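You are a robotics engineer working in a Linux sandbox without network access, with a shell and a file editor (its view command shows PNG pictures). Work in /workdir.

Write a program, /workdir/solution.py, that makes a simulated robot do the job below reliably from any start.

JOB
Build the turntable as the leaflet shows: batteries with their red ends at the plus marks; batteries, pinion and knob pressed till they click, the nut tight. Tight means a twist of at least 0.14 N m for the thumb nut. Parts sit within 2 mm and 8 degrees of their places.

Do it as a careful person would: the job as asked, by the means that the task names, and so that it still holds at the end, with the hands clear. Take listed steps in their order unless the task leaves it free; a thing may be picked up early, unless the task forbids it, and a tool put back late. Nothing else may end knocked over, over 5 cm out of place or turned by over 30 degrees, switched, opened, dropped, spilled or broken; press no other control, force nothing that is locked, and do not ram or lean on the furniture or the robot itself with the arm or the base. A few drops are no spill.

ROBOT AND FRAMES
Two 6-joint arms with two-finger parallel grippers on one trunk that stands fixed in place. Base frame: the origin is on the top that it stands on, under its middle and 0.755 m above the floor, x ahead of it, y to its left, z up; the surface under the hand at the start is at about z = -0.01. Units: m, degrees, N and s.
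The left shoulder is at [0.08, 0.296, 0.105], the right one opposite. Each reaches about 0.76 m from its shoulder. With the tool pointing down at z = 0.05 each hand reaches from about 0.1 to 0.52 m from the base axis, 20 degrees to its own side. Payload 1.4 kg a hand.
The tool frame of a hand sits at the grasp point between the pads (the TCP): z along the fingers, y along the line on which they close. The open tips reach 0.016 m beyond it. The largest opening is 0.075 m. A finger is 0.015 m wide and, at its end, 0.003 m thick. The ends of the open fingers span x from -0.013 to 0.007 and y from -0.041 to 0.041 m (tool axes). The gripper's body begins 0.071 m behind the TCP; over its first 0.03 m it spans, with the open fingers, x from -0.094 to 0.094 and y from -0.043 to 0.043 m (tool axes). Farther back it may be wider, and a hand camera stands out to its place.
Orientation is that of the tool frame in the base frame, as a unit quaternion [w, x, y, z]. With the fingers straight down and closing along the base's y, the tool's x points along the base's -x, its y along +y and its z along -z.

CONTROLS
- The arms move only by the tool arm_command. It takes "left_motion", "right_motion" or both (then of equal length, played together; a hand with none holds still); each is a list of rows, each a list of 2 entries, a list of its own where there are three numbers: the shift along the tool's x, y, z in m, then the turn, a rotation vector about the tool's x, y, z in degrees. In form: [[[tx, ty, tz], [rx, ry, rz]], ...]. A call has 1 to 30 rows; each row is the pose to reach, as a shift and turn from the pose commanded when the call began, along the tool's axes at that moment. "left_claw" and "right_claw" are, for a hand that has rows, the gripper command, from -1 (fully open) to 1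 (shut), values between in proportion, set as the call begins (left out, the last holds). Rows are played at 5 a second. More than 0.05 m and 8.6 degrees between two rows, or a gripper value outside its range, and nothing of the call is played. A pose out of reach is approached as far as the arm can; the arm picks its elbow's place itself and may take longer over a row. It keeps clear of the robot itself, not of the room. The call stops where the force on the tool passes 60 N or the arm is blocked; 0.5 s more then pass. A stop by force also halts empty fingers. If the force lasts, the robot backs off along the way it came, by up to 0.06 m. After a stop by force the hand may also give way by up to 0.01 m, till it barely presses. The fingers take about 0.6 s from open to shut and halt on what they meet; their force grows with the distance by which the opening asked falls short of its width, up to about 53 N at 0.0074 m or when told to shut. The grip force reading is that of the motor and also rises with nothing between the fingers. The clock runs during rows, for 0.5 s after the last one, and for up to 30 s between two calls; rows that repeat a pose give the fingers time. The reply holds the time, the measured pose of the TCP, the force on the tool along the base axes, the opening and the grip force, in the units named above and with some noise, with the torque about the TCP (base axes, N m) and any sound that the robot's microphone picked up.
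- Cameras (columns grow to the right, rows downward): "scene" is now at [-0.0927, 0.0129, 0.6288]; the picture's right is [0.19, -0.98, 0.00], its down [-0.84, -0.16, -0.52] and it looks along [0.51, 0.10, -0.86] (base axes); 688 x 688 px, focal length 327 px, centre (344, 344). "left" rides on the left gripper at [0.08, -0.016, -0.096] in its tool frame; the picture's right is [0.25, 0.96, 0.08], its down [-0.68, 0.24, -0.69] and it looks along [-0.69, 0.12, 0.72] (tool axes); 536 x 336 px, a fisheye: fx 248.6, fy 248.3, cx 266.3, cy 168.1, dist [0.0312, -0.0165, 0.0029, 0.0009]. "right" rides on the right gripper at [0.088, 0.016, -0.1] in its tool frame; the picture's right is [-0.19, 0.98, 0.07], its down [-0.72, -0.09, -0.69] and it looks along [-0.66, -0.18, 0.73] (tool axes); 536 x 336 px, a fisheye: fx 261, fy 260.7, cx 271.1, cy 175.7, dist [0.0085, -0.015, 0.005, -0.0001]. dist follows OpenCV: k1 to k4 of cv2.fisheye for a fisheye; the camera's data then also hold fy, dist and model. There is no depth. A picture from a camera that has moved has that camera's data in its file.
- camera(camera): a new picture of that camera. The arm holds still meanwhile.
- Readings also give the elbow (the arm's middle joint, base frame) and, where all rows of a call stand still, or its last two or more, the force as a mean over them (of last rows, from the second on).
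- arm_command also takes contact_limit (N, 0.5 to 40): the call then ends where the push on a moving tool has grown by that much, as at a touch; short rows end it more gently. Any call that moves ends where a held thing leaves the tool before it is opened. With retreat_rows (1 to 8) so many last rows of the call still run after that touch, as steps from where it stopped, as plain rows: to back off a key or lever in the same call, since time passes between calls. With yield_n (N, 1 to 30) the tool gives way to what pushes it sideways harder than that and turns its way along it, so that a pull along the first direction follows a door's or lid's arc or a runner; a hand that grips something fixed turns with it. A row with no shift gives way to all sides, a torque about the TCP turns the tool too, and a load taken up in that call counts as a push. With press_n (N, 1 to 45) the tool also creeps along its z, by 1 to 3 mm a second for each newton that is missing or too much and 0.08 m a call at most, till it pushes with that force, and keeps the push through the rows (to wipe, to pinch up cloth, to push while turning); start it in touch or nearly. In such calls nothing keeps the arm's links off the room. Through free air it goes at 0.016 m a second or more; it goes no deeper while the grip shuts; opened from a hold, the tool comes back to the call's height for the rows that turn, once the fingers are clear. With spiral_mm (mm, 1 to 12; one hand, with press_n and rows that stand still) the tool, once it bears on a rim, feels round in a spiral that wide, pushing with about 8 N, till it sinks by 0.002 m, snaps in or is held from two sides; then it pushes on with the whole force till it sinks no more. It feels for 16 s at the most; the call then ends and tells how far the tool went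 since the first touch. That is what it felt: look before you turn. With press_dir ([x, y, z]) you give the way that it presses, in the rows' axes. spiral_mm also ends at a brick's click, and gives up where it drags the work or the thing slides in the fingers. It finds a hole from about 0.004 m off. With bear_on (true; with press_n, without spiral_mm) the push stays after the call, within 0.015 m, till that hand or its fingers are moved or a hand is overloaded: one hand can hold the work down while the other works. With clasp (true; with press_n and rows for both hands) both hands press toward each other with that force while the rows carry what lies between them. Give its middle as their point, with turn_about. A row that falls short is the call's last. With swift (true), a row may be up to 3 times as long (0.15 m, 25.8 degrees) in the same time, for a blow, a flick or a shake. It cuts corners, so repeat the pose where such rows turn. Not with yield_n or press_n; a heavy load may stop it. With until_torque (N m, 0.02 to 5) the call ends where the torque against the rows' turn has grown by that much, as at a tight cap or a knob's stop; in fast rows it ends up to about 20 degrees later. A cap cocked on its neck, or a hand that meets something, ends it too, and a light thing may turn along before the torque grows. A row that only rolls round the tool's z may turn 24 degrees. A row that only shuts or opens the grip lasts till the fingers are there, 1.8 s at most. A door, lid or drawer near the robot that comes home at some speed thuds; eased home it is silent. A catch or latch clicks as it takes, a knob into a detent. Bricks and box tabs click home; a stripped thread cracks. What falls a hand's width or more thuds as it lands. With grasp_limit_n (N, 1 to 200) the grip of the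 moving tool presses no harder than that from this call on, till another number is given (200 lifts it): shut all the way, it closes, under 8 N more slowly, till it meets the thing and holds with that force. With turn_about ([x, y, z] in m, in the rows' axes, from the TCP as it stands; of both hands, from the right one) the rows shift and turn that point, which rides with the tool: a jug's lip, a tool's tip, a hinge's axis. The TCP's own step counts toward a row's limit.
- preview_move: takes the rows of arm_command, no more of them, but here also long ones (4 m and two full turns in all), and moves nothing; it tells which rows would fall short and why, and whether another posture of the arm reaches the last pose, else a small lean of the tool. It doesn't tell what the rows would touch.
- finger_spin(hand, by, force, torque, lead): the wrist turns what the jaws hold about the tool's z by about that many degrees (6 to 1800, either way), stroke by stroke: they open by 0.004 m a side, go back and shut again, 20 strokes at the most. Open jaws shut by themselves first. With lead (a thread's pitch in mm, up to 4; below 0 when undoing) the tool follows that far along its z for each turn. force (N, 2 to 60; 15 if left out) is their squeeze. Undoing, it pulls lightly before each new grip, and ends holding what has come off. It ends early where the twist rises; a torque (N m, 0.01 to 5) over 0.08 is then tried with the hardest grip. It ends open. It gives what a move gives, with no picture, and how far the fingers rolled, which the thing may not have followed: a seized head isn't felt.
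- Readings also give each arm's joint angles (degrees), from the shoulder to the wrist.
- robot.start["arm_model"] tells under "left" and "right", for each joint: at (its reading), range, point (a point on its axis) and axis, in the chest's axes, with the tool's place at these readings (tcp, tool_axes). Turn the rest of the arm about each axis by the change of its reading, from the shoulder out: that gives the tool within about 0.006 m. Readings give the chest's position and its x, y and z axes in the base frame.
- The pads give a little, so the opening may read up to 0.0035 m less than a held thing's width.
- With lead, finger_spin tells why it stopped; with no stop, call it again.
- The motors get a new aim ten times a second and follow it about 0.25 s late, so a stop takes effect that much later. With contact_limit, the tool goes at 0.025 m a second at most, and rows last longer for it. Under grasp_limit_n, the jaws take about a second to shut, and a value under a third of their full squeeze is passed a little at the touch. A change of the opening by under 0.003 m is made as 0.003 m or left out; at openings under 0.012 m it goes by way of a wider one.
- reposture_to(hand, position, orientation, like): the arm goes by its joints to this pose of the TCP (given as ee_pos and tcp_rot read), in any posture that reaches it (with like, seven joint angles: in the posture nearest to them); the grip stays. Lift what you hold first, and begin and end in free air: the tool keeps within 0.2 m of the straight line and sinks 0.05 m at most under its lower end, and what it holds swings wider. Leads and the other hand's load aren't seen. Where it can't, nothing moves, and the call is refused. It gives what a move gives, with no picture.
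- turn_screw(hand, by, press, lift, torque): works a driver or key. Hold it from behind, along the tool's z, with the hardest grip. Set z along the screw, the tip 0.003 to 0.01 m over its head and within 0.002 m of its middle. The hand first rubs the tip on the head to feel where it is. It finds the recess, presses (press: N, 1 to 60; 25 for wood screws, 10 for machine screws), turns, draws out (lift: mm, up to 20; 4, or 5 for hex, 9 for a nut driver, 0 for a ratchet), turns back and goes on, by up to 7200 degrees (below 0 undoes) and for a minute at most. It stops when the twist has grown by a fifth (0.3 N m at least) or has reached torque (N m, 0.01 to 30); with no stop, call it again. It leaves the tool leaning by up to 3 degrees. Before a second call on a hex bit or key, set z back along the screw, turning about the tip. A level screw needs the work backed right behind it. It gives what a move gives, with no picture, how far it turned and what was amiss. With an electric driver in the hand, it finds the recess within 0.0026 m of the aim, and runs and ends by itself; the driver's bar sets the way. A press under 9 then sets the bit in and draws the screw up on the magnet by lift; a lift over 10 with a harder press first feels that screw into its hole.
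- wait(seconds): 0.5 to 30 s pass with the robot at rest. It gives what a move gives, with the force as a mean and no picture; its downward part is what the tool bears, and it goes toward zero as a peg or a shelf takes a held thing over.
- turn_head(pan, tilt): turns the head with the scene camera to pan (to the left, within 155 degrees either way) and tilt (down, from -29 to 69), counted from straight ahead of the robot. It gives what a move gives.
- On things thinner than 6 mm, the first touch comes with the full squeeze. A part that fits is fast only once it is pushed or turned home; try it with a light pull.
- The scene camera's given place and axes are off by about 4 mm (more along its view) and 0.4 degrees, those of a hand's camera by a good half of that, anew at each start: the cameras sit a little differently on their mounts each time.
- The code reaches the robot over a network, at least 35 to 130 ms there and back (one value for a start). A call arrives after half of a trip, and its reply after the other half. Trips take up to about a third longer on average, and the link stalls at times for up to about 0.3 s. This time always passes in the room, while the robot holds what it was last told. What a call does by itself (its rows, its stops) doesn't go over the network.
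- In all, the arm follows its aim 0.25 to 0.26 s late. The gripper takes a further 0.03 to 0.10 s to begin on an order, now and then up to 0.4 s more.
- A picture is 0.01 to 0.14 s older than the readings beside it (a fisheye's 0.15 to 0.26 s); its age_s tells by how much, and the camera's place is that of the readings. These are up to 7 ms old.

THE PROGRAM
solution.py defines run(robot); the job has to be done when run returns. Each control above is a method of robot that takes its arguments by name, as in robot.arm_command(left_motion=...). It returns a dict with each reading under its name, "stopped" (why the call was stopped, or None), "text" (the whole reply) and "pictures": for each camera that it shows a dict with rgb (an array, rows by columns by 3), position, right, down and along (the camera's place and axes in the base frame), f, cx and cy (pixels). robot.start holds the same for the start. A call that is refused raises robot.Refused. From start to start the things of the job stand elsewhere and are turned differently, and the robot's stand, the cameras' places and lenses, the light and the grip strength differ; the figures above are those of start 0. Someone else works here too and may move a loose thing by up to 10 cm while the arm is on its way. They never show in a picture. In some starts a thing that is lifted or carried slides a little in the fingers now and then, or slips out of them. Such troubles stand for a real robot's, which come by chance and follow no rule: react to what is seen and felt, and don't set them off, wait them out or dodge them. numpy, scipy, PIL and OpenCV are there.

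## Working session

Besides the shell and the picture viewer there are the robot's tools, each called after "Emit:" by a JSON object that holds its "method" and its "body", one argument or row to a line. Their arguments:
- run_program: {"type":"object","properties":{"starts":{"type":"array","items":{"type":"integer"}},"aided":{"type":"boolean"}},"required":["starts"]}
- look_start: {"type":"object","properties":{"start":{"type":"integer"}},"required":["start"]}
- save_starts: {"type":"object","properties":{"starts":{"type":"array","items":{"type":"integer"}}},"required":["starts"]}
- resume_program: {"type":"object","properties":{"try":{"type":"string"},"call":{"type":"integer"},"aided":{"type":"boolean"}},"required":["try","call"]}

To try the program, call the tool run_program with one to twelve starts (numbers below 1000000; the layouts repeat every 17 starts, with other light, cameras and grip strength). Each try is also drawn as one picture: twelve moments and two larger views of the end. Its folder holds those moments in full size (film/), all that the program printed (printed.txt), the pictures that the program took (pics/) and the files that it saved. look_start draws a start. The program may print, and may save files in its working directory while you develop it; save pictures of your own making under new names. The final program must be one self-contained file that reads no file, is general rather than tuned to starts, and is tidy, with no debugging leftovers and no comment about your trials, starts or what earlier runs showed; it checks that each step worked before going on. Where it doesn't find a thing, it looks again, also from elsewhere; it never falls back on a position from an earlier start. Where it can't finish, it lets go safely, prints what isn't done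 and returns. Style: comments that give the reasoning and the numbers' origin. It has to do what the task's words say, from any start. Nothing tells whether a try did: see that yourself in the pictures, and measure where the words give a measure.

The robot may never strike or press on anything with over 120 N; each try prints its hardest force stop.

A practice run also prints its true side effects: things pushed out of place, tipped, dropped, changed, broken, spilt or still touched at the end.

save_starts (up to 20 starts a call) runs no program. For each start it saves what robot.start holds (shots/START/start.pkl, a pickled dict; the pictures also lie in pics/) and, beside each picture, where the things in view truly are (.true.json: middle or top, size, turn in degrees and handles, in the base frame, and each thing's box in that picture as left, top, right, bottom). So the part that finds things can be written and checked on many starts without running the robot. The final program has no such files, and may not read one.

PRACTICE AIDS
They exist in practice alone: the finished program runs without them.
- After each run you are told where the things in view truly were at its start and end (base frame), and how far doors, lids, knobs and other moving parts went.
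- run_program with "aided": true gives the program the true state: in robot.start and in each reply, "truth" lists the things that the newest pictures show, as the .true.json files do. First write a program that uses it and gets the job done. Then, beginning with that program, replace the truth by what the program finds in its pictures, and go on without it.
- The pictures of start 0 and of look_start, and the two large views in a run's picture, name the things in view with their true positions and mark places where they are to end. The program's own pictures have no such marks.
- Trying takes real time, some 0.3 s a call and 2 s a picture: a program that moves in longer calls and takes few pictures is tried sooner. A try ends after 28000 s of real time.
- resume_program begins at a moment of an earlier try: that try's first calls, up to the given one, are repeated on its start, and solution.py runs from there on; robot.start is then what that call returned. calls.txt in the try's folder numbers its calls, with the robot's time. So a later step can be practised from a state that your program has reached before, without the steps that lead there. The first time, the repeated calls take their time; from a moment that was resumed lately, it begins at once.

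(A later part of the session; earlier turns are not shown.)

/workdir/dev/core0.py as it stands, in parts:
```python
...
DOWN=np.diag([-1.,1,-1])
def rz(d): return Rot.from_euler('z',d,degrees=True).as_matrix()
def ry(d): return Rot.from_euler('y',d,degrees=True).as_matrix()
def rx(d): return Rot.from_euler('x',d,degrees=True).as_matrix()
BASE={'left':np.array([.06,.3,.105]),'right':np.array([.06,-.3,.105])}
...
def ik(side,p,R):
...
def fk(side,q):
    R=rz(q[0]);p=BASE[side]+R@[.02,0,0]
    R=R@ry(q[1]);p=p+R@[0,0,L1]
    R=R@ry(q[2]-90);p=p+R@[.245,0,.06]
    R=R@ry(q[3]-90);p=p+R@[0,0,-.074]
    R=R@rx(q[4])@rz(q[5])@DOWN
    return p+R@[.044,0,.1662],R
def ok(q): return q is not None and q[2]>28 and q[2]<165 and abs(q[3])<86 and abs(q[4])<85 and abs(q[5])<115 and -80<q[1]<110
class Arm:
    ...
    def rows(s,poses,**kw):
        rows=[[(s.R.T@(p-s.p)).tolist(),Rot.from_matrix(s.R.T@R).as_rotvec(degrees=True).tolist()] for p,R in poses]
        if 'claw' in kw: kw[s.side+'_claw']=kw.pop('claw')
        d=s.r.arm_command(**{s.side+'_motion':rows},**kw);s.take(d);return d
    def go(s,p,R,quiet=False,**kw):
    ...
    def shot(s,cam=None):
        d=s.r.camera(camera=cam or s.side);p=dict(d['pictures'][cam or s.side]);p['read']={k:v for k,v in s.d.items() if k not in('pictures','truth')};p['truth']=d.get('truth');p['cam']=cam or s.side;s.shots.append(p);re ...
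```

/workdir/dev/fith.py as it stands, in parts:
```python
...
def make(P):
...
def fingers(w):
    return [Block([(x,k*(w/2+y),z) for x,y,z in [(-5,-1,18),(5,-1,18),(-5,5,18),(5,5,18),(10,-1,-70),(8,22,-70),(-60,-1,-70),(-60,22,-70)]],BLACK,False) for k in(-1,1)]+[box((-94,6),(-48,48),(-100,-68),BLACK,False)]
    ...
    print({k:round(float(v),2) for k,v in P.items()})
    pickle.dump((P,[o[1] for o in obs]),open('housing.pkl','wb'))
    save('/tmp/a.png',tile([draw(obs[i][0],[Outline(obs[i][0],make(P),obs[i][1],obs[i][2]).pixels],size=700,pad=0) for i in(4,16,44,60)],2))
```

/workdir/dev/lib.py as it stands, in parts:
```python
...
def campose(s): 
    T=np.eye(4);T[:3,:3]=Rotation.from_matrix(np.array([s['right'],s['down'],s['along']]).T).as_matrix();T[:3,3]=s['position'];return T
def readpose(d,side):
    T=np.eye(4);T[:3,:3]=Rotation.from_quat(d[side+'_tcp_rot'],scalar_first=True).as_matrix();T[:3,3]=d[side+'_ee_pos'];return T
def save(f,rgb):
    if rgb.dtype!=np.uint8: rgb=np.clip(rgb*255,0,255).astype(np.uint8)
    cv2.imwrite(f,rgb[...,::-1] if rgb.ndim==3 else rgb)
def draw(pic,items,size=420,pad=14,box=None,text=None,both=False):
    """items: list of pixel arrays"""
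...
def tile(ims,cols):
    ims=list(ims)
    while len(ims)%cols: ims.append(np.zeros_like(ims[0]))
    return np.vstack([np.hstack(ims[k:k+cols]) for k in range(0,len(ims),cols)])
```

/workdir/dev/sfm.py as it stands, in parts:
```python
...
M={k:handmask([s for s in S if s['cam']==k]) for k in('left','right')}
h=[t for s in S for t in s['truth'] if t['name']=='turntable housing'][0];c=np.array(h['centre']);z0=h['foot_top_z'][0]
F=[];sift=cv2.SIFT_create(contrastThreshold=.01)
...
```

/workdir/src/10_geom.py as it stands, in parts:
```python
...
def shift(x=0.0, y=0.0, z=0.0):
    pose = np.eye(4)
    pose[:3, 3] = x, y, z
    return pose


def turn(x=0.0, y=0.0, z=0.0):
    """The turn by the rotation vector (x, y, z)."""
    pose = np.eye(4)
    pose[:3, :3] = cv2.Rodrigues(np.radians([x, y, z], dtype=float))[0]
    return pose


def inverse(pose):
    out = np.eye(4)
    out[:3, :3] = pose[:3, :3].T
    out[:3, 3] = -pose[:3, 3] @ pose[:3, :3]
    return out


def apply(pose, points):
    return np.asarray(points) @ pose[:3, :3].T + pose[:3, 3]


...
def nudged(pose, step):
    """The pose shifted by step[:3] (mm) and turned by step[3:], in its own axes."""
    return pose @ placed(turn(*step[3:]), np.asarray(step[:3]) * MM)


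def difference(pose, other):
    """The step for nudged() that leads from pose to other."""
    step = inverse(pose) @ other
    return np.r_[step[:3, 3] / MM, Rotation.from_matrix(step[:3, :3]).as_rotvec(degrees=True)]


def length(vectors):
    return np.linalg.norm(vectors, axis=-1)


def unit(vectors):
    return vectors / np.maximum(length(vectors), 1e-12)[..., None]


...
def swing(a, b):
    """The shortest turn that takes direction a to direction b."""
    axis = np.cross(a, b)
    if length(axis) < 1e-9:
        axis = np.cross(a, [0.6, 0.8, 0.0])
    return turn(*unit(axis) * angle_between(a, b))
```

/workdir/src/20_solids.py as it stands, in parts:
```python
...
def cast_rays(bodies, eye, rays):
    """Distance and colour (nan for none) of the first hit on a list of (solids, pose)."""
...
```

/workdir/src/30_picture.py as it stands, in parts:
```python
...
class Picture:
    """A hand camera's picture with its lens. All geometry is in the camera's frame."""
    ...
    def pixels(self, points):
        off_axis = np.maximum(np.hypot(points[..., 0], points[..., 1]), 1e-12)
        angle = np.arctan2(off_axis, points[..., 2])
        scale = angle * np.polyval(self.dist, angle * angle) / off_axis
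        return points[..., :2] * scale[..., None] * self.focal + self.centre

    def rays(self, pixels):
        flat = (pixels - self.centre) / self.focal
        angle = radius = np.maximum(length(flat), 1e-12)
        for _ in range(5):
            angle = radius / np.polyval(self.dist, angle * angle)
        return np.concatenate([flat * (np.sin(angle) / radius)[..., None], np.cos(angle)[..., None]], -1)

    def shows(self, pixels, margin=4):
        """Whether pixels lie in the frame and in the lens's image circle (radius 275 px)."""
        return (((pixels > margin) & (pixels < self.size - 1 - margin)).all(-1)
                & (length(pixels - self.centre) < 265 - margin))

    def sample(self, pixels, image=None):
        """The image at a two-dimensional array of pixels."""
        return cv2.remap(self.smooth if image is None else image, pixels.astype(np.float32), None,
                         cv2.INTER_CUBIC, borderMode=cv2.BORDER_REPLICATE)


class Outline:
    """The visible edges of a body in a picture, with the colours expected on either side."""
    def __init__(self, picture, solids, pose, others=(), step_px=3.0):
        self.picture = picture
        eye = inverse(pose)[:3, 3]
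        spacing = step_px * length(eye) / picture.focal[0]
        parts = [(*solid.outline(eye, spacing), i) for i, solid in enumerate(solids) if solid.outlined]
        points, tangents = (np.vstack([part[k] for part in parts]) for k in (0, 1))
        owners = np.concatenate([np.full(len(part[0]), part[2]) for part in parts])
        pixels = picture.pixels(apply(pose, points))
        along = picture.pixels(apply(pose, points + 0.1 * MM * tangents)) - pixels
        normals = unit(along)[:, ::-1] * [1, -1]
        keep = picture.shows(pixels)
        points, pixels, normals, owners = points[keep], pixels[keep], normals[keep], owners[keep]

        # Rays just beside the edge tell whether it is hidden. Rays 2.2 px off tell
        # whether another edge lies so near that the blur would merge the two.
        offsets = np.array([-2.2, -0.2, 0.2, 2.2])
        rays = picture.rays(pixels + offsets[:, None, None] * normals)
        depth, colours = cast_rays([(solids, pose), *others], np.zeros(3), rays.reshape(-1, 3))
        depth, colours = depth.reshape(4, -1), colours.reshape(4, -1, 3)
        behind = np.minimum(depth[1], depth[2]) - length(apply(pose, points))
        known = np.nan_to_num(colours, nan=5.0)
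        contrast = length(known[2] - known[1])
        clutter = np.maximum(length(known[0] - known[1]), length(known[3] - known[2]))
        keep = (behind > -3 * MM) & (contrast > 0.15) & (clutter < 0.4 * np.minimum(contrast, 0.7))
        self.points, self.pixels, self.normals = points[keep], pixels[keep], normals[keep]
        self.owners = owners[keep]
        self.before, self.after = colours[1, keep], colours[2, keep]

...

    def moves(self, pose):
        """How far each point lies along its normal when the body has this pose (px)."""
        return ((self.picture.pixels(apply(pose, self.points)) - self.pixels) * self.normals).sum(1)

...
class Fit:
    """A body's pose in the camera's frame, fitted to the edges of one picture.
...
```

View /tmp/a.png

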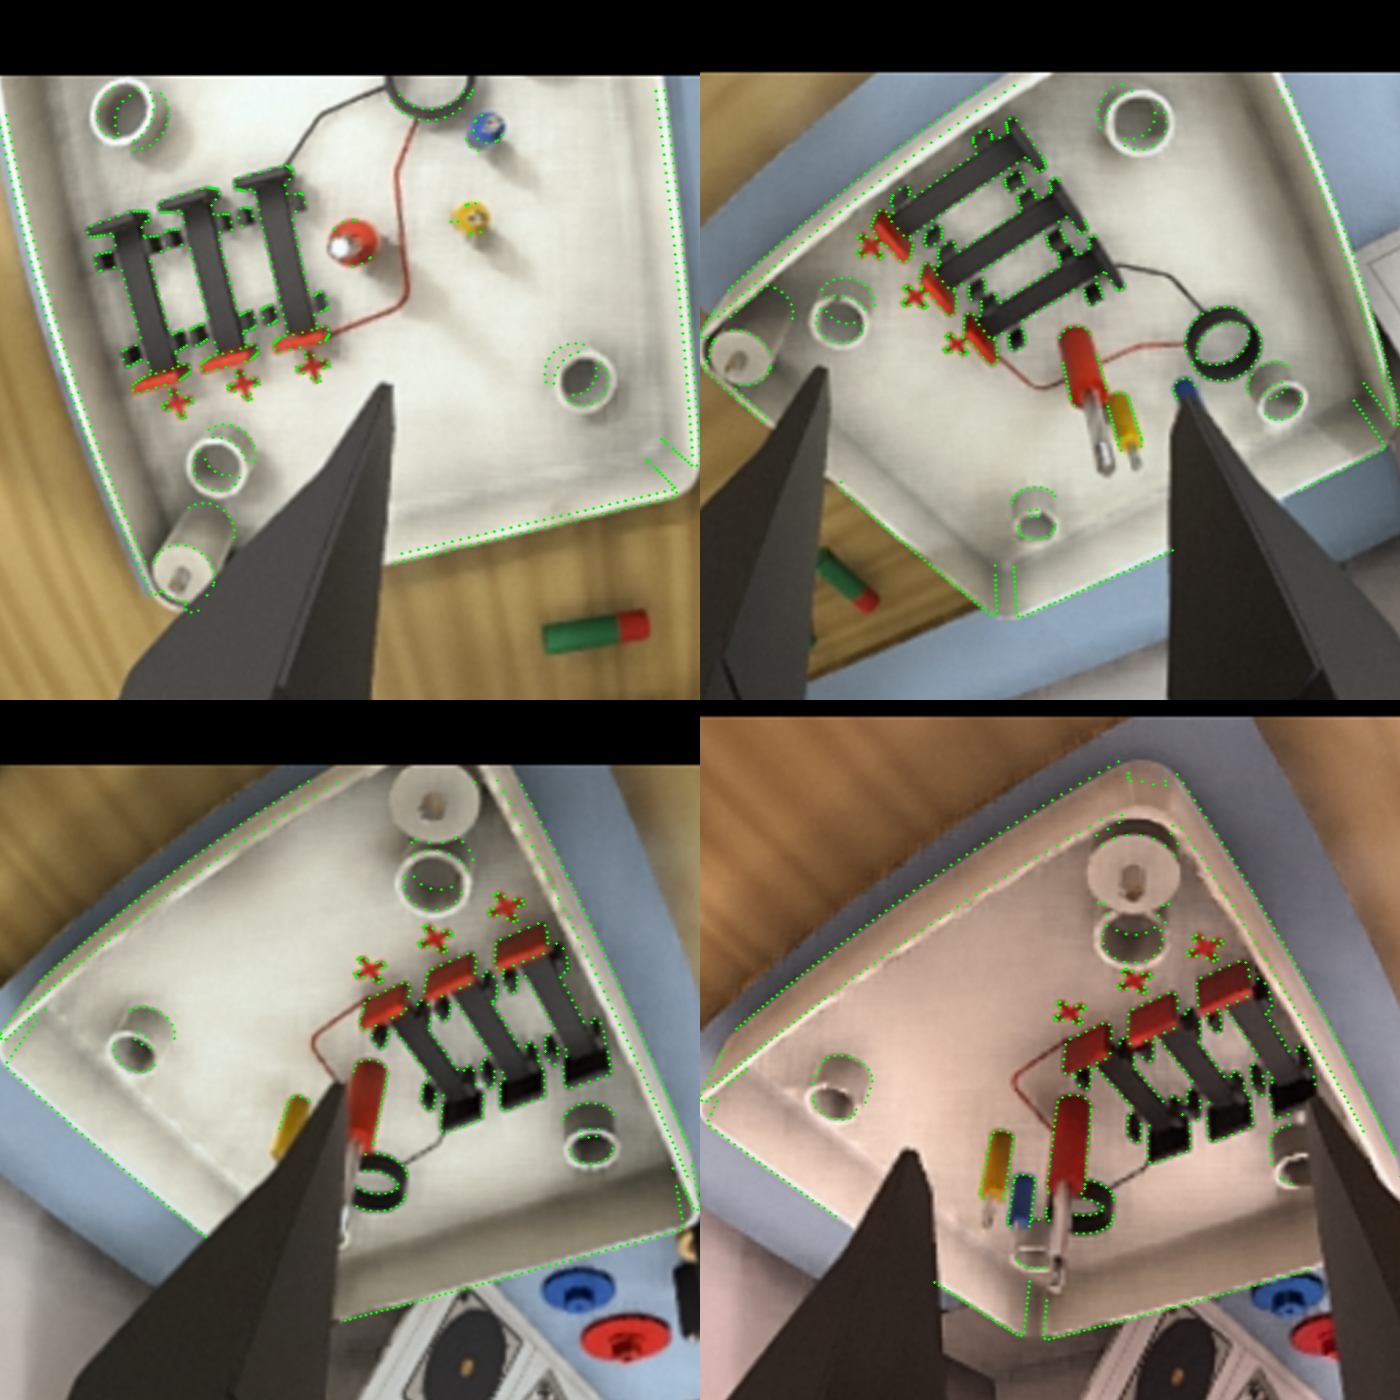

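```bash
cd /workdir/src; python3 - <<'EOF'
s=open('30_picture.py').read()
a=s.index("        contrast = length(known[2] - known[1])");b=s.index("        self.points, self.pixels, self.normals =")
s=s[:a]+'''        changes = np.diff(known, axis=0)
        sizes = np.minimum(length(changes), 0.7)
        alike = (changes * changes[1]).sum(-1) > 0
        clutter = (sizes * np.where(alike, 2.0, 0.7))[[0, 2]].max(0)
        keep = (behind > -3 * MM) & (sizes[1] > 0.15) & (clutter < sizes[1])
'''+s[b:]
s=s.replace('''    def moves(self, pose):''','''    def best_slide(self, reach, blur):
        """The shift, within reach px, that lays the outline on the strongest edges."""
        padded = cv2.copyMakeBorder(cv2.GaussianBlur(self.picture.rgb, (0, 0), blur),
                                    *[reach] * 4, cv2.BORDER_REPLICATE)
        down, right = np.gradient(padded * blur, axis=(0, 1))
        score = np.zeros((2 * reach + 1, 2 * reach + 1))
        for (u, v), normal, change in zip(self.pixels.round().astype(int), self.normals,
                                          self.after - self.before):
            window = np.s_[v:v + 2 * reach + 1, u:u + 2 * reach + 1]
            slope = normal[0] * right[window] + normal[1] * down[window]
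            score += np.tanh((length(slope) if np.isnan(change[0]) else slope @ change) / 0.08)
        return np.array(np.unravel_index(score.argmax(), score.shape))[::-1] - reach

    def moves(self, pose):''')
s+='''
def slid(picture, solids, pose, others, reach, blur=1.5):
    """A coarse fit: the pose swung about the camera till the outline meets edges."""
    outline = Outline(picture, solids, pose, others, step_px=4.0)
    if len(outline.points) < 8:
        return pose
    middle = np.median(outline.pixels, axis=0)
    return swing(picture.rays(middle), picture.rays(middle + outline.best_slide(reach, blur))) @ pose

'''
open('30_picture.py','w').write(s)
EOF
cd ../dev; cat > fith2.py <<'EOF'
from fith import *
P,_=pickle.load(open('housing.pkl','rb'));m=make(P);ALL={}
for st in (1,3,13):
    S=pickle.load(open(f'../runs/005_start{st}/shots.pkl','rb'))
    h=[t for s in S for t in s['truth'] if t['name']=='turntable housing'][0]
    H=shift(*h['centre'][:2],h['foot_top_z'][0])@turn(z=h['yaw']+90);out=[];t=time.time()
    for s in S:
        pic=Picture(s);g=inverse(campose(s))@H;oth=[(fingers(75),inverse(campose(s))@readpose(s['read'],s['cam']))]
        f=Fit(pic,m,g,[30]*3+[6]*3,oth,start=slid(pic,m,g,oth,40,2),reaches=(10,6,4,2.5))
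        out.append(dict(side=s['cam'],pose=f.pose,W=f.weight,sup=f.support,read=readpose(s['read'],s['cam']),cam=campose(s),H=H,d=s['read']))
    print(st,time.time()-t,np.sort([o['sup'] for o in out])[[0,1,2,3,35]],np.median([np.sqrt(np.diag(np.linalg.inv(o['W']))) for o in out],axis=0))
    ALL[st]=out
pickle.dump(ALL,open('calib.pkl','wb'))
# vertical slices through the pins, each seen square-on
ims=[]
for at in ((P['bx'],P['by']),(P['yx'],P['yy']),(0,0),(P['kx'],P['ky'])):
    acc=0;w=0
    for st in ALL:
        for s,o in zip(pickle.load(open(f'../runs/005_start{st}/shots.pkl','rb')),ALL[st]):
            pic=Picture(s);eye=inverse(o['pose'])[:3,3];c=np.r_[at,50]*MM;v=unit(eye-c)
            if v[2]>.72 or o['sup']<.7: continue
            sd=unit(np.cross(UP,v));zz,aa=np.meshgrid(np.arange(100,10,-.1),np.arange(-15,15,.1),indexing='ij')
            X=apply(o['pose'],np.r_[at,0]*MM+zz[...,None]*MM*UP+aa[...,None]*MM*sd);px=pic.pixels(X)
            tip=apply(o['pose'],np.array([np.r_[at,50]*MM,np.r_[at,90 if at==(0,0) else 30]*MM]))
            if np.isfinite(cast_rays([(fingers(75),inverse(o['cam'])@o['read'])],np.zeros(3),unit(tip))[0]).any(): continue
            k=pic.shows(px)[...,None];acc=acc+pic.sample(px,pic.rgb)*k;w=w+k
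    im=np.clip(acc/np.maximum(w,1)*300,0,255).astype(np.uint8);print(np.max(w))
    for z in range(20,100,5): cv2.line(im,(0,(100-z)*10),(90,(100-z)*10),(0,0,255),1);cv2.putText(im,str(z),(0,(100-z)*10-2),0,.4,(0,0,255),1)
    ims.append(im)
save('/tmp/a.png',np.hstack(ims))
EOF
time python3 fith2.py
```

```text
1 19.455312490463257 [0.74 0.78 0.79 0.79 0.88] [0.12 0.12 0.22 0.15 0.15 0.08]
3 19.368180513381958 [0.82 0.82 0.83 0.83 0.91] [0.11 0.13 0.23 0.15 0.15 0.08]
13 19.29636526107788 [0.8  0.83 0.83 0.84 0.9 ] [0.13 0.17 0.23 0.16 0.16 0.08]
110
99
83
50
real	1m11.720s
user	1m10.770s
sys	0m0.908s
```

View /tmp/a.png

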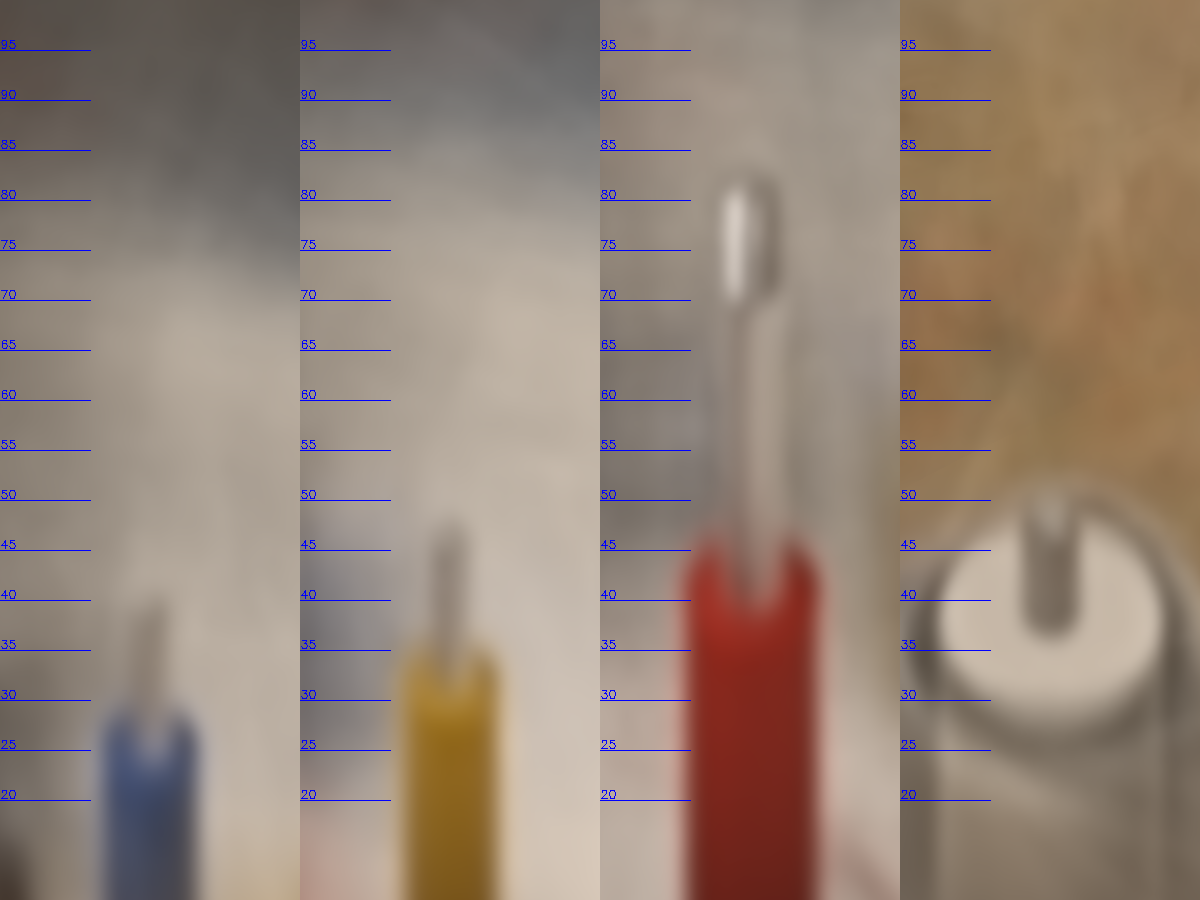

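```bash
cd /workdir/dev; cat > kin.py <<'EOF'
from lib import *
import core0
from scipy.optimize import least_squares
np.set_printoptions(precision=2,suppress=True,linewidth=200)
ALL=pickle.load(open('calib.pkl','rb'))
def FK(side,q):
    p,R=core0.fk(side,q);T=np.eye(4);T[:3,:3]=R;T[:3,3]=p;return T
def grav(side,q):
    # torque about each joint from rough link masses
    def U(q):
        R=core0.ry(q[1]);e=R@[0,0,.264];R=R@core0.ry(q[2]-90);w=e+R@[.245,0,.06];T=FK(side,q);g=apply(T,[-.04,0,-.11])
        return 9.81*(1.4*.5*e[2]+1.0*(e[2]+w[2])/2+.5*w[2]+1.0*g[2])
    return np.array([-(U(q+d*.01)-U(q))/np.radians(.01) for d in np.eye(6)])
for st,O in ALL.items():
  for side in('left','right'):
    o=[x for x in O if x['side']==side];H=o[0]['H']@shift(0,0,.005)
    Q=np.array([core0.ik(side,x['read'][:3,3],x['read'][:3,:3]) for x in o]);G=np.array([grav(side,q) for q in Q]);D=np.sign(np.diff(Q,axis=0,prepend=Q[:1]))
    Xs=[inverse(x['read'])@x['cam'] for x in o];X=Xs[0]
    tru=[H@inverse(x['pose']) for x in o]
    E=np.array([difference(x['read'],t@inverse(Xi)) for x,t,Xi in zip(o,tru,Xs)])
    print(st,side,'raw rms',np.sqrt((E**2).mean(0)),'mount sd',np.std([difference(X,x) for x in Xs],axis=0).max())
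    for name,use in(('off',(0,0)),('off+grav',(1,0)),('off+grav+back',(1,1))):
        def res(v):
            r=[]
            for q,g,d,t,Xi in zip(Q,G,D,tru,Xs):
                r.append(difference(nudged(FK(side,q+v[:6]+use[0]*v[12:18]*g+use[1]*v[18:24]*d)@Xi,v[6:12])@inverse(Xi),t@inverse(Xi)))
            return np.array(r)
        f=least_squares(lambda v:np.r_[(res(v)/[.5,.5,.5,.15,.15,.15]).ravel(),v/np.r_[[3]*6,[2]*3,[.25]*3,[.5]*6,[.5]*6]],np.zeros(24))
        print('   ',name,res(f.x).std(0),'\n       ',f.x[:6],f.x[6:12],f.x[12:18] if use[0] else '',f.x[18:] if use[1] else '') if name!='off+grav' else print('   ',name,res(f.x).std(0))
EOF
python3 kin.py
```

```text
1 left raw rms [1.64 1.32 2.31 1.31 1.6  0.45] mount sd 0.2075754538402164
    off [1.08 1.   0.76 0.2  0.16 0.17] 
        [-1.18 -0.41  0.62 -0.93  1.77  1.48] [ 1.15  2.26 -1.93 -0.11  0.25  0.15]  
    off+grav [1.09 1.01 0.64 0.19 0.16 0.17]
    off+grav+back [0.98 0.98 0.64 0.19 0.17 0.11] 
        [-1.18 -0.52  1.48 -0.82  1.76  1.48] [ 1.14  1.91 -1.52 -0.1   0.27  0.16] [ 0.    0.01 -0.2   0.48  0.11  0.02] [-0.08  0.   -0.04 -0.07 -0.08 -0.04]
1 right raw rms [2.91 1.83 2.45 0.31 0.42 3.39] mount sd 0.2401975930171653
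    off [1.19 0.92 1.64 0.24 0.25 0.26] 
        [ 0.69  0.43 -0.29 -0.17 -0.49  2.72] [-0.22  1.85 -2.24 -0.22  0.04  0.01]  
    off+grav [1.06 0.89 1.41 0.19 0.27 0.23]
    off+grav+back [0.81 0.75 1.42 0.2  0.26 0.19] 
        [ 0.61 -0.24 -1.64 -0.05 -0.45  2.75] [ 0.03  0.8  -1.1  -0.2   0.05  0.02] [ 0.    0.07  0.22  0.58  0.61 -0.02] [-0.15 -0.06 -0.08 -0.11 -0.11 -0.08]
3 left raw rms [2.71 1.07 3.05 0.45 0.43 1.53] mount sd 0.1905274763059399
    off [0.73 0.58 0.79 0.21 0.14 0.18] 
        [ 0.01 -0.7   1.03 -0.85 -0.37  1.47] [ 0.98  1.57 -4.02 -0.09  0.26  0.2 ]  
    off+grav [0.7  0.59 0.66 0.19 0.14 0.18]
    off+grav+back [0.56 0.53 0.65 0.19 0.14 0.11] 
        [-0.   -0.96  0.53 -0.56 -0.37  1.47] [ 0.91  0.59 -3.1  -0.07  0.28  0.21] [-0.    0.05  0.04  0.69  0.31  0.04] [-0.11 -0.02 -0.03 -0.02 -0.04 -0.03]
3 right raw rms [6.43 4.74 3.01 2.14 1.44 3.39] mount sd 0.2325612794361808
    off [1.03 0.94 1.6  0.21 0.18 0.19] 
        [ 0.1   0.45 -0.39  1.81 -1.56 -3.32] [-0.54 -0.22 -2.77 -0.25 -0.37 -0.24]  
    off+grav [0.9  0.9  1.19 0.17 0.25 0.19]
    off+grav+back [0.8  0.74 1.21 0.16 0.23 0.12] 
        [ 0.07 -0.58 -1.84  1.79 -1.56 -3.32] [-0.48 -0.71 -1.85 -0.22 -0.35 -0.23] [-0.    0.12  0.25  0.66  0.84  0.04] [-0.12 -0.07  0.02 -0.   -0.01 -0.09]
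13 left raw rms [2.96 2.69 4.75 1.48 1.36 1.91] mount sd 0.21098605155078298
    off [0.72 0.91 1.36 0.22 0.16 0.18] 
        [ 0.22 -1.3   1.39 -1.51 -1.53  1.61] [ 0.22  2.62 -3.15 -0.05  0.16  0.12]  
    off+grav [0.74 0.92 0.84 0.25 0.18 0.18]
    off+grav+back [0.74 0.92 0.83 0.25 0.18 0.13] 
        [ 0.24 -1.83  2.81 -1.44 -1.54  1.6 ] [ 0.1   2.25 -2.85 -0.04  0.18  0.15] [ 0.    0.08 -0.3   0.8   0.76  0.05] [-0.06 -0.   -0.03 -0.03  0.   -0.01]
13 right raw rms [6.32 3.48 3.09 0.67 1.07 3.05] mount sd 0.19529781968881735
    off [1.08 0.92 1.11 0.2  0.42 0.2 ] 
        [ 1.01  0.48 -0.47 -0.68 -1.09  2.02] [ 0.84  3.91 -2.07 -0.33  0.1   0.  ]  
    off+grav [0.95 0.86 0.99 0.16 0.44 0.2 ]
    off+grav+back [0.8  0.65 0.92 0.16 0.44 0.14] 
        [ 0.97  0.09 -3.37 -0.58 -1.07  2.03] [ 0.99  3.46 -1.47 -0.3   0.11  0.  ] [0.   0.05 0.53 0.29 0.45 0.04] [-0.15 -0.06 -0.03 -0.01 -0.11  0.03]
```

```bash
cd /workdir
cat > solution.py <<'EOF'
import sys;sys.path.insert(0,'/workdir/dev')
from core0 import *
def run(robot):
    sys.stdout=open('log.txt','w',buffering=1)
    T=robot.start['truth']
    L=Arm(robot,'left');Rr=Arm(robot,'right');Rr.shots=L.shots
    def tag(s,t): s['tag']=t
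    L.go([.27,.05,.14],DOWN)
    for A in (L,Rr):
        for c in (-1,-.5,0,.5,.8,1,-1):
            A.rows([(A.p,A.R)]*2,claw=c);tag(A.shot(),'finger');print(c,A.d[A.side+'_gripper_width'],A.d[A.side+'_gripper_force'],A.p,A.d['t'])
    # small steps
    for ax in range(3):
        p0=L.p.copy();cum=0
        for st in [1]*5+[-1]*8+[3,0,5,0,-5,-5,5]:
            d=np.zeros(3);d[ax]=st*.001;cum+=st
            L.rows([(L.p+d,L.R)]);print('step',ax,cum,((L.p-p0)*1000).round(1),L.d['left_wrist_force'],L.d['left_joint angles'],L.d['t'])
    print(robot.preview_move(left_motion=[[[0,0,0],[0,0,0]]])['text'])
    print(robot.preview_move(left_motion=[[[0.1,0.1,0],[0,0,0]],[[0.15,0.25,0.1],[0,0,0]],[[0,0,-0.2],[0,0,0]]]))
    L.go([.27,.05,.11],DOWN)
    Rr.go([.29,-.12,.17],rx(40)@rz(90)@DOWN)
    for yaw in (-135,-112,-90,-67,-45,-22,0,22,45,65):
        L.go([.3,.05,.11]+rz(yaw)@[-.044,0,0],rz(yaw)@DOWN);tag(L.shot('right'),'hull')
    Rr.go([.3,-.25,.12],DOWN)
    seen=set()
    for t in T:
        n=t['name']
        if n in seen or 'size' not in t or t['size'][0]>.2 and n!='platter': continue
        seen.add(n);c=np.array(t['centre']);A=L if c[1]>0 else Rr
        if A is Rr and L.p[1]<.2: L.go([.25,.3,.14],DOWN)
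        az=np.degrees(np.arctan2(*(c-BASE[A.side])[1::-1]))
        for rel in (-90,-50,0,50,90):
            R=rz(az+rel)@DOWN
            for h in ((.075,) if A is L else (.07,.045)):
                p=np.r_[c[:2],h]+R@[(h-c[2])*.5,0,0]
                w=p+R@[-.094,0,-.08];cam=p+R@[.085,0,-.1]
                if not ok(ik(A.side,p,R)) or np.hypot(*(cam-BASE[A.side])[:2])<.13 or ik(A.side,p,R)[1]<-20: continue
                if any((x[1]>.22 and x[0]>.35) or x[0]>.5 or x[1]<-.45 for x in (w,cam,p)): continue
                if np.linalg.norm(p-A.p)>.05: A.go(np.r_[A.p[:2],.12],A.R);A.go(np.r_[p[:2],.12],R)
                A.go(p,R);tag(A.shot(),n)
    pickle.dump(L.shots,open('shots.pkl','wb'))
EOF
```

```text
(no output)
```

Emit:
{"method": "run_program", "body": {
  "starts": [3,13],
  "aided": true
}}

```text
start 3: the program ran to its end; ended at 270 s after 242 calls; force stops 0; side effects: none; picture: runs/006_start3/film.png
truly, at the start (base frame, m): motor middle [0.158, -0.159, 0.006], turned 79.0 degrees; blue gear middle [0.303, 0.336, 0.006], turned -69.0 degrees; yellow gear middle [0.29, 0.549, 0.006], turned -67.0 degrees; red gear middle [0.298, 0.402, 0.008], turned 101.0 degrees; ball post middle [0.243, 0.348, 0.022], turned 74.0 degrees; ball post middle [0.22, 0.294, 0.022], turned -37.0 degrees; ball post middle [0.242, 0.428, 0.022], turned 138.0 degrees; ball post middle [0.198, 0.448, 0.022], turned -27.0 degrees; platter middle [0.43, -0.371, 0.01], turned -149.0 degrees; pinion middle [0.196, -0.208, 0.005], turned 2.0 degrees; battery middle [0.188, -0.03, -0.003], turned 109.0 degrees; battery middle [0.378, -0.096, -0.003], turned 170.0 degrees; battery middle [0.372, -0.033, -0.003], turned -7.0 degrees; thumb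 nut middle [0.241, -0.414, 0.007], turned -168.0 degrees; speed knob middle [0.426, -0.205, 0.007], turned -69.0 degrees; turntable housing middle [0.313, 0.152, 0.042], turned -91.0 degrees
truly, at the end (base frame, m): motor middle [0.158, -0.159, 0.006], turned 79.0 degrees; blue gear middle [0.303, 0.336, 0.006], turned -69.0 degrees; yellow gear middle [0.29, 0.549, 0.006], turned -67.0 degrees; red gear middle [0.298, 0.402, 0.008], turned 101.0 degrees; ball post middle [0.243, 0.348, 0.022], turned 74.0 degrees; ball post middle [0.22, 0.294, 0.022], turned -37.0 degrees; ball post middle [0.242, 0.428, 0.022], turned 138.0 degrees; ball post middle [0.198, 0.448, 0.022], turned -27.0 degrees; platter middle [0.43, -0.371, 0.01], turned -149.0 degrees; pinion middle [0.196, -0.208, 0.005], turned 2.0 degrees; battery middle [0.378, -0.096, -0.003], turned 170.0 degrees; battery middle [0.372, -0.033, -0.003], turned -7.0 degrees; thumb nut middle [0.241, -0.414, 0.007], turned -168.0 degrees; speed knob middle [0.426, -0.205, 0.007], turned -69.0 degrees; turntable housing middle [0.313, 0.152, 0.042], turned -91.0 degrees; turntable leaflet middle [0.441, 0.47, 0.132], turned -91.0 degrees

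start 13: the program ran to its end; ended at 220 s after 222 calls; force stops 0; side effects: none; picture: runs/006_start13/film.png
truly, at the start (base frame, m): motor middle [0.344, -0.035, 0.01], turned -77.0 degrees; blue gear middle [0.128, 0.507, 0.001], turned -66.0 degrees; yellow gear middle [0.205, 0.004, 0.001], turned 178.0 degrees; red gear middle [0.345, 0.389, 0.011], turned 173.0 degrees; ball post middle [0.244, 0.319, 0.025], turned -162.0 degrees; ball post middle [0.265, 0.433, 0.025], turned -9.0 degrees; ball post middle [0.226, 0.477, 0.001], turned -97.0 degrees; ball post middle [0.222, 0.509, 0.016], turned 165.0 degrees; platter middle [0.369, -0.355, 0.014], turned 26.0 degrees; pinion middle [0.384, -0.019, 0.0], turned -105.0 degrees; battery middle [0.52, -0.041, 0.01], turned -46.0 degrees; battery middle [0.383, -0.105, 0.001], turned -101.0 degrees; battery middle [0.437, -0.096, 0.009], turned 4.0 degrees; thumb nut middle [0.272, -0.438, 0.01], turned -63.0 degrees; speed knob middle [0.148, -0.321, 0.004], turned 88.0 degrees; turntable housing middle [0.341, 0.149, 0.045], turned -96.0 degrees
truly, at the end (base frame, m): motor middle [0.344, -0.035, 0.01], turned -77.0 degrees; blue gear middle [0.128, 0.507, 0.001], turned -66.0 degrees; yellow gear middle [0.205, 0.004, 0.001], turned 178.0 degrees; red gear middle [0.345, 0.389, 0.011], turned 173.0 degrees; ball post middle [0.244, 0.319, 0.025], turned -162.0 degrees; ball post middle [0.265, 0.433, 0.025], turned -9.0 degrees; ball post middle [0.226, 0.477, 0.001], turned -97.0 degrees; ball post middle [0.222, 0.509, 0.016], turned 165.0 degrees; platter middle [0.369, -0.355, 0.014], turned 26.0 degrees; pinion middle [0.384, -0.019, 0.0], turned -105.0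 degrees; battery middle [0.52, -0.041, 0.01], turned -46.0 degrees; battery middle [0.383, -0.105, 0.001], turned -101.0 degrees; battery middle [0.437, -0.096, 0.009], turned 4.0 degrees; thumb nut middle [0.272, -0.438, 0.01], turned -63.0 degrees; blue backdrop board middle [0.386, 0.101, 0.003], turned -96.0 degrees; turntable housing middle [0.341, 0.149, 0.045], turned -96.0 degrees
```

```bash
cd /workdir; r=$(ls -d runs/*_start3 | tail -1); grep -v '^go' $r/log.txt | cut -c1-700
```

```text
-1 0.075 0.0 [0.2688 0.049  0.1401] 3.6
-0.5 0.056 0.0 [0.2699 0.0482 0.1405] 5.0
0 0.038 0.0 [0.2698 0.0486 0.1405] 6.4
0.5 0.019 0.2 [0.2702 0.0484 0.1404] 7.8
0.8 0.0081 0.0 [0.2691 0.0491 0.1403] 9.2
1 0.0 41.3 [0.2692 0.049  0.1405] 10.6
-1 0.075 0.1 [0.2695 0.0486 0.1404] 12.2
-1 0.075 0.1 [ 0.3868 -0.2214  0.1215] 13.3
-0.5 0.056 0.1 [ 0.3868 -0.2215  0.1215] 14.7
0 0.038 0.1 [ 0.3868 -0.2216  0.1215] 16.1
0.5 0.019 0.0 [ 0.3868 -0.2214  0.1215] 17.4
0.8 0.0081 0.0 [ 0.3868 -0.2215  0.1215] 18.6
1 0.0 41.6 [ 0.3869 -0.2216  0.1215] 19.8
-1 0.075 0.0 [ 0.3869 -0.2213  0.1215] 21.4
step 0 1 [ 0.8  0.5 -0.2] [-0.2, -1.0, 0.8] [44.5, 19.0, 0.0, 78.8, 82.1, 89.8, 44.6] 22.4
step 0 2 [ 1.   0.8 -0.2] [0.5, 0.0, 0.3] [44.5, 19.0, 0.0, 78.8, 82.1, 89.8, 44.5] 23.2
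step 0 3 [ 1.6  1.3 -0.4] [-1.2, 0.6, -1.0] [44.3, 19.1, 0.0, 78.8, 82.1, 89.8, 44.4] 24.0
step 0 4 [ 2.6  1.2 -0.8] [0.6, -0.2, -0.1] [44.2, 19.3, 0.0, 78.6, 82.1, 89.8, 44.3] 25.0
step 0 5 [ 3.6  1.7 -0.6] [-1.7, -0.3, -0.6] [44.1, 19.3, 0.0, 78.5, 82.1, 89.8, 44.2] 25.8
step 0 4 [ 3.1  1.3 -0.5] [-1.4, 0.7, -1.0] [44.2, 19.3, 0.0, 78.5, 82.1, 89.8, 44.2] 26.7
step 0 3 [ 3.   0.5 -0.3] [1.3, -1.1, 2.2] [44.3, 19.3, 0.0, 78.5, 82.0, 89.8, 44.2] 27.5
step 0 2 [ 2.4  1.3 -1.3] [1.5, -0.5, 0.3] [44.3, 19.3, 0.0, 78.8, 82.0, 89.8, 44.2] 28.4
step 0 1 [ 2.4  1.3 -1.3] [0.1, -1.6, -0.1] [44.3, 19.3, 0.0, 78.8, 82.0, 89.8, 44.2] 29.2
step 0 0 [ 1.3  1.4 -2.2] [1.0, -0.6, 0.8] [44.4, 19.2, 0.0, 79.1, 81.9, 89.8, 44.3] 30.0
step 0 -1 [-0.1  1.9 -1.9] [-0.6, 0.7, 0.5] [44.5, 18.9, 0.0, 79.4, 81.9, 89.8, 44.4] 30.9
step 0 -2 [-1.   1.6 -1.9] [1.1, -1.2, 0.5] [44.6, 18.9, 0.0, 79.5, 81.9, 89.8, 44.5] 31.7
step 0 -3 [-2.2  2.  -1.9] [2.1, -0.8, 1.2] [44.7, 18.6, 0.0, 79.9, 81.8, 89.8, 44.6] 32.6
step 0 0 [-1.1  2.4 -1.6] [-2.4, 1.5, -1.2] [44.5, 18.6, 0.0, 79.7, 81.8, 89.8, 44.5] 33.5
step 0 0 [-0.3  1.8 -0.6] [-1.1, 0.5, -0.7] [44.5, 18.6, 0.0, 79.5, 81.8, 89.8, 44.5] 34.4
step 0 5 [ 4.1  1.4 -0.4] [-1.3, 0.5, -0.8] [44.1, 19.2, 0.0, 78.6, 81.9, 89.8, 44.1] 35.2
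step 0 5 [ 4.1  1.2 -0.4] [-1.8, 1.5, -1.4] [44.1, 19.3, 0.0, 78.6, 81.9, 89.8, 44.1] 36.1
step 0 0 [ 2.2  0.7 -0.9] [0.2, -0.1, -0.2] [44.4, 19.2, 0.0, 78.8, 82.0, 89.9, 44.3] 36.9
step 0 -5 [-3.9  1.5 -1.7] [3.5, -2.8, 1.9] [45.0, 18.5, 0.0, 80.0, 81.9, 89.9, 44.8] 37.7
step 0 0 [-0.8  1.1 -0.5] [-3.6, 3.2, -2.2] [44.7, 18.8, 0.0, 79.2, 82.1, 89.9, 44.6] 38.6
step 1 1 [0.7 0.3 0.5] [-0.5, -0.6, -0.9] [44.5, 18.8, 0.0, 79.2, 82.0, 89.9, 44.5] 39.4
step 1 2 [0.7 0.3 0.4] [-0.7, -0.6, -0.9] [44.6, 18.8, 0.0, 79.2, 82.0, 89.9, 44.5] 40.3
step 1 3 [1.7 1.4 0.3] [0.3, -1.2, 0.6] [44.4, 18.8, 0.0, 79.2, 82.0, 89.9, 44.3] 41.1
step 1 4 [ 1.1  2.6 -0.9] [0.7, -1.5, 1.6] [44.3, 18.7, 0.0, 79.6, 82.0, 89.9, 44.2] 41.9
step 1 5 [ 1.9  3.4 -0.9] [0.5, -0.7, 0.3] [44.1, 18.7, 0.0, 79.6, 82.0, 89.9, 44.0] 42.8
step 1 4 [ 1.7  3.1 -0.9] [1.3, -0.1, 0.6] [44.1, 18.7, 0.0, 79.6, 82.0, 89.9, 44.1] 43.6
step 1 3 [ 0.7  2.3 -0.7] [-2.7, 2.7, -2.6] [44.3, 18.7, 0.0, 79.6, 82.0, 89.9, 44.1] 44.5
step 1 2 [ 1.4  2.7 -0.9] [0.0, 0.0, -0.2] [44.2, 18.7, 0.0, 79.6, 82.0, 89.9, 44.1] 45.3
step 1 1 [ 1.   2.2 -0.7] [-0.1, 1.5, -1.4] [44.3, 18.7, 0.0, 79.5, 82.0, 89.9, 44.2] 46.1
step 1 0 [1.  0.8 0.3] [-0.8, 1.7, -0.3] [44.5, 18.8, 0.0, 79.1, 82.1, 89.9, 44.3] 47.0
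step 1 -1 [1.3 0.3 0. ] [-0.1, 0.3, -0.2] [44.5, 18.9, 0.0, 79.1, 82.0, 89.9, 44.4] 47.8
step 1 -2 [ 0.6 -0.1  0.8] [0.0, 1.4, -0.7] [44.6, 18.9, 0.0, 79.0, 82.1, 89.9, 44.4] 48.7
step 1 -3 [ 1.  -1.5  0.2] [-0.7, 0.4, -0.7] [44.7, 19.2, 0.0, 78.7, 82.1, 89.9, 44.5] 49.5
step 1 0 [ 1.5 -0.9  0.2] [1.2, -1.1, 0.7] [44.6, 19.1, 0.0, 78.8, 82.1, 89.9, 44.5] 50.4
step 1 0 [ 1.6 -0.9  0.1] [-0.1, 0.2, 0.1] [44.6, 19.1, 0.0, 78.8, 82.1, 89.9, 44.5] 51.2
step 1 5 [ 0.9  4.3 -1.4] [1.7, -2.0, 1.9] [44.1, 18.5, 0.0, 79.9, 82.0, 89.9, 44.0] 52.1
step 1 5 [ 0.8  4.3 -1.5] [1.0, -1.7, 1.7] [44.1, 18.6, 0.0, 79.9, 82.0, 89.9, 44.0] 52.9
step 1 0 [ 0.1  1.8 -0.3] [-2.9, 4.4, -2.8] [44.4, 18.7, 0.0, 79.4, 82.1, 89.9, 44.3] 53.8
step 1 -5 [ 1.1 -3.5 -0.4] [-2.5, 3.4, -1.4] [45.0, 19.5, 0.0, 78.4, 82.1, 89.9, 44.7] 54.6
step 1 0 [ 0.9 -0.9 -2.2] [1.1, -2.0, 1.9] [44.7, 19.3, 0.0, 79.1, 82.0, 89.9, 44.6] 55.4
step 2 1 [-0.2  0.1 -0.1] [0.2, 0.2, 0.4] [44.7, 19.3, 0.0, 79.1, 82.0, 89.9, 44.6] 56.2
step 2 2 [-0.7  0.2  0.5] [-2.8, 3.4, -2.9] [44.7, 19.4, 0.0, 79.0, 82.2, 89.9, 44.6] 57.1
step 2 3 [-0.7  0.6  2.5] [1.9, -2.6, 0.6] [44.7, 19.2, 0.0, 78.6, 82.6, 89.9, 44.6] 57.9
step 2 4 [-0.4  0.1  3.2] [-0.1, 0.2, -1.2] [44.7, 19.3, 0.0, 78.4, 82.7, 89.9, 44.6] 58.7
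step 2 5 [-0.2  0.3  5.9] [-0.4, 0.7, -1.2] [44.7, 19.3, 0.0, 77.8, 83.2, 89.9, 44.6] 59.5
step 2 4 [0.2 0.3 5.8] [1.1, -1.4, 0.4] [44.7, 19.3, 0.0, 77.8, 83.1, 89.9, 44.6] 60.4
step 2 3 [-0.5  0.4  4.3] [0.3, -1.9, 1.1] [44.7, 19.3, 0.0, 78.1, 82.9, 89.9, 44.6] 61.2
step 2 2 [-0.5  0.3  4.3] [1.5, -0.3, 0.3] [44.7, 19.3, 0.0, 78.1, 82.9, 89.9, 44.6] 62.1
step 2 1 [-0.5  0.3  3.1] [0.0, -0.9, 0.8] [44.7, 19.3, 0.0, 78.4, 82.7, 89.9, 44.6] 62.9
step 2 0 [-0.3  0.2  2.3] [0.4, -0.2, 0.2] [44.7, 19.3, 0.0, 78.6, 82.5, 89.9, 44.6] 63.8
step 2 -1 [-0.4  0.1  1.1] [0.5, -0.7, 0.5] [44.7, 19.3, 0.0, 78.9, 82.2, 89.9, 44.6] 64.6
step 2 -2 [-0.4  0.1  0. ] [1.3, -0.9, 0.4] [44.7, 19.3, 0.0, 79.1, 82.0, 89.9, 44.6] 65.5
step 2 -3 [-0.9  0.7 -1.8] [0.1, -1.8, 0.9] [44.7, 19.2, 0.0, 79.7, 81.6, 89.9, 44.6] 66.3
step 2 0 [-1.2  1.  -1.5] [-0.6, 0.6, -0.6] [44.7, 19.2, 0.0, 79.6, 81.8, 89.9, 44.6] 67.2
step 2 0 [-0.9  0.3 -0.5] [-0.5, -0.5, -0.7] [44.7, 19.2, 0.0, 79.4, 81.8, 89.9, 44.6] 68.0
step 2 5 [-0.4  0.3  5. ] [-0.6, -0.1, -0.5] [44.7, 19.2, 0.0, 78.1, 82.9, 89.9, 44.6] 68.9
step 2 5 [-0.4  0.2  5. ] [-1.5, 0.9, -0.5] [44.7, 19.2, 0.0, 78.1, 82.9, 89.9, 44.6] 69.7
step 2 0 [-0.2  0.5  1.9] [0.7, -1.7, 0.6] [44.7, 19.2, 0.0, 78.8, 82.3, 89.9, 44.6] 70.5
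step 2 -5 [-1.   0.6 -3.4] [1.9, -2.6, 2.1] [44.7, 19.1, 0.0, 80.2, 81.2, 89.9, 44.6] 71.4
step 2 0 [-0.3  0.7  0.8] [1.0, -2.1, 1.6] [44.7, 19.1, 0.0, 79.2, 82.0, 89.9, 44.6] 72.2
every row is in reach
{'stopped': None, 'text': "left hand would fall short: row 2, 3 (row 2: the arm would meet the robot's body; short by 0.053 m and 0.0 degrees; no clear posture reaches the last pose from here)", 'left hand would fall short': "row 2, 3 (row 2: the arm would meet the robot's body; short by 0.053 m and 0.0 degrees; no clear posture reaches the last pose from here)", 'truth': [{'name': 'motor', 'centre': [0.158, -0.159, 0.006], 'size': [0.024, 0.024, 0.032], 'yaw': 79.0, 'tilt': 0, 'foot_top_z': [-0.01, 0.022]}, {'name': 'blue gear', 'centre': [0.303, 0.336, 0.006], 'size': [0.039, 0.039, 0.014], 'yaw': -69.0, 'tilt': 0, 'foot_top_z': [-0.001, 0.013]}, {'name': 'yellow gear', 'centre': [0.29, 0.
```

```bash
cd /workdir/dev; cat > v1.py <<'EOF'
from lib import *
S=pickle.load(open('../runs/006_start3/shots.pkl','rb'))
save('/tmp/a.png',tile([s['rgb'][::-1,::-1] for s in S if s['tag']=='hull'][::2]+[s['rgb'] for s in S if s['tag']=='finger'][2:6],3))
ims=[]
for st in (3,13):
  S=pickle.load(open(f'../runs/006_start{st}/shots.pkl','rb'));cnt={}
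  for s in S:
    if s['tag'] in('hull','finger'): continue
    cnt[s['tag']]=cnt.get(s['tag'],0)+1
    if cnt[s['tag']] not in (2,): continue
    pic=Picture(s);ts=[t for t in s['truth'] if t['name']==s['tag']];t=min(ts,key=lambda t:length(np.array(t['centre'])-s['read'][s['cam']+'_ee_pos']))
    px=pic.pixels(apply(inverse(campose(s)),t['centre']))
    ims.append(draw(pic,[np.zeros((0,2))],size=300,pad=0,box=[px-50,px+50],text=s['tag']))
  print(cnt)
save('/tmp/b.png',tile(ims,5))
EOF
python3 v1.py
```

```text
{'motor': 6, 'blue gear': 4, 'yellow gear': 4, 'red gear': 3, 'ball post': 4, 'platter': 7, 'battery': 10, 'thumb nut': 2, 'speed knob': 10}
{'motor': 10, 'blue gear': 4, 'yellow gear': 5, 'ball post': 4, 'platter': 8, 'pinion': 10}
```

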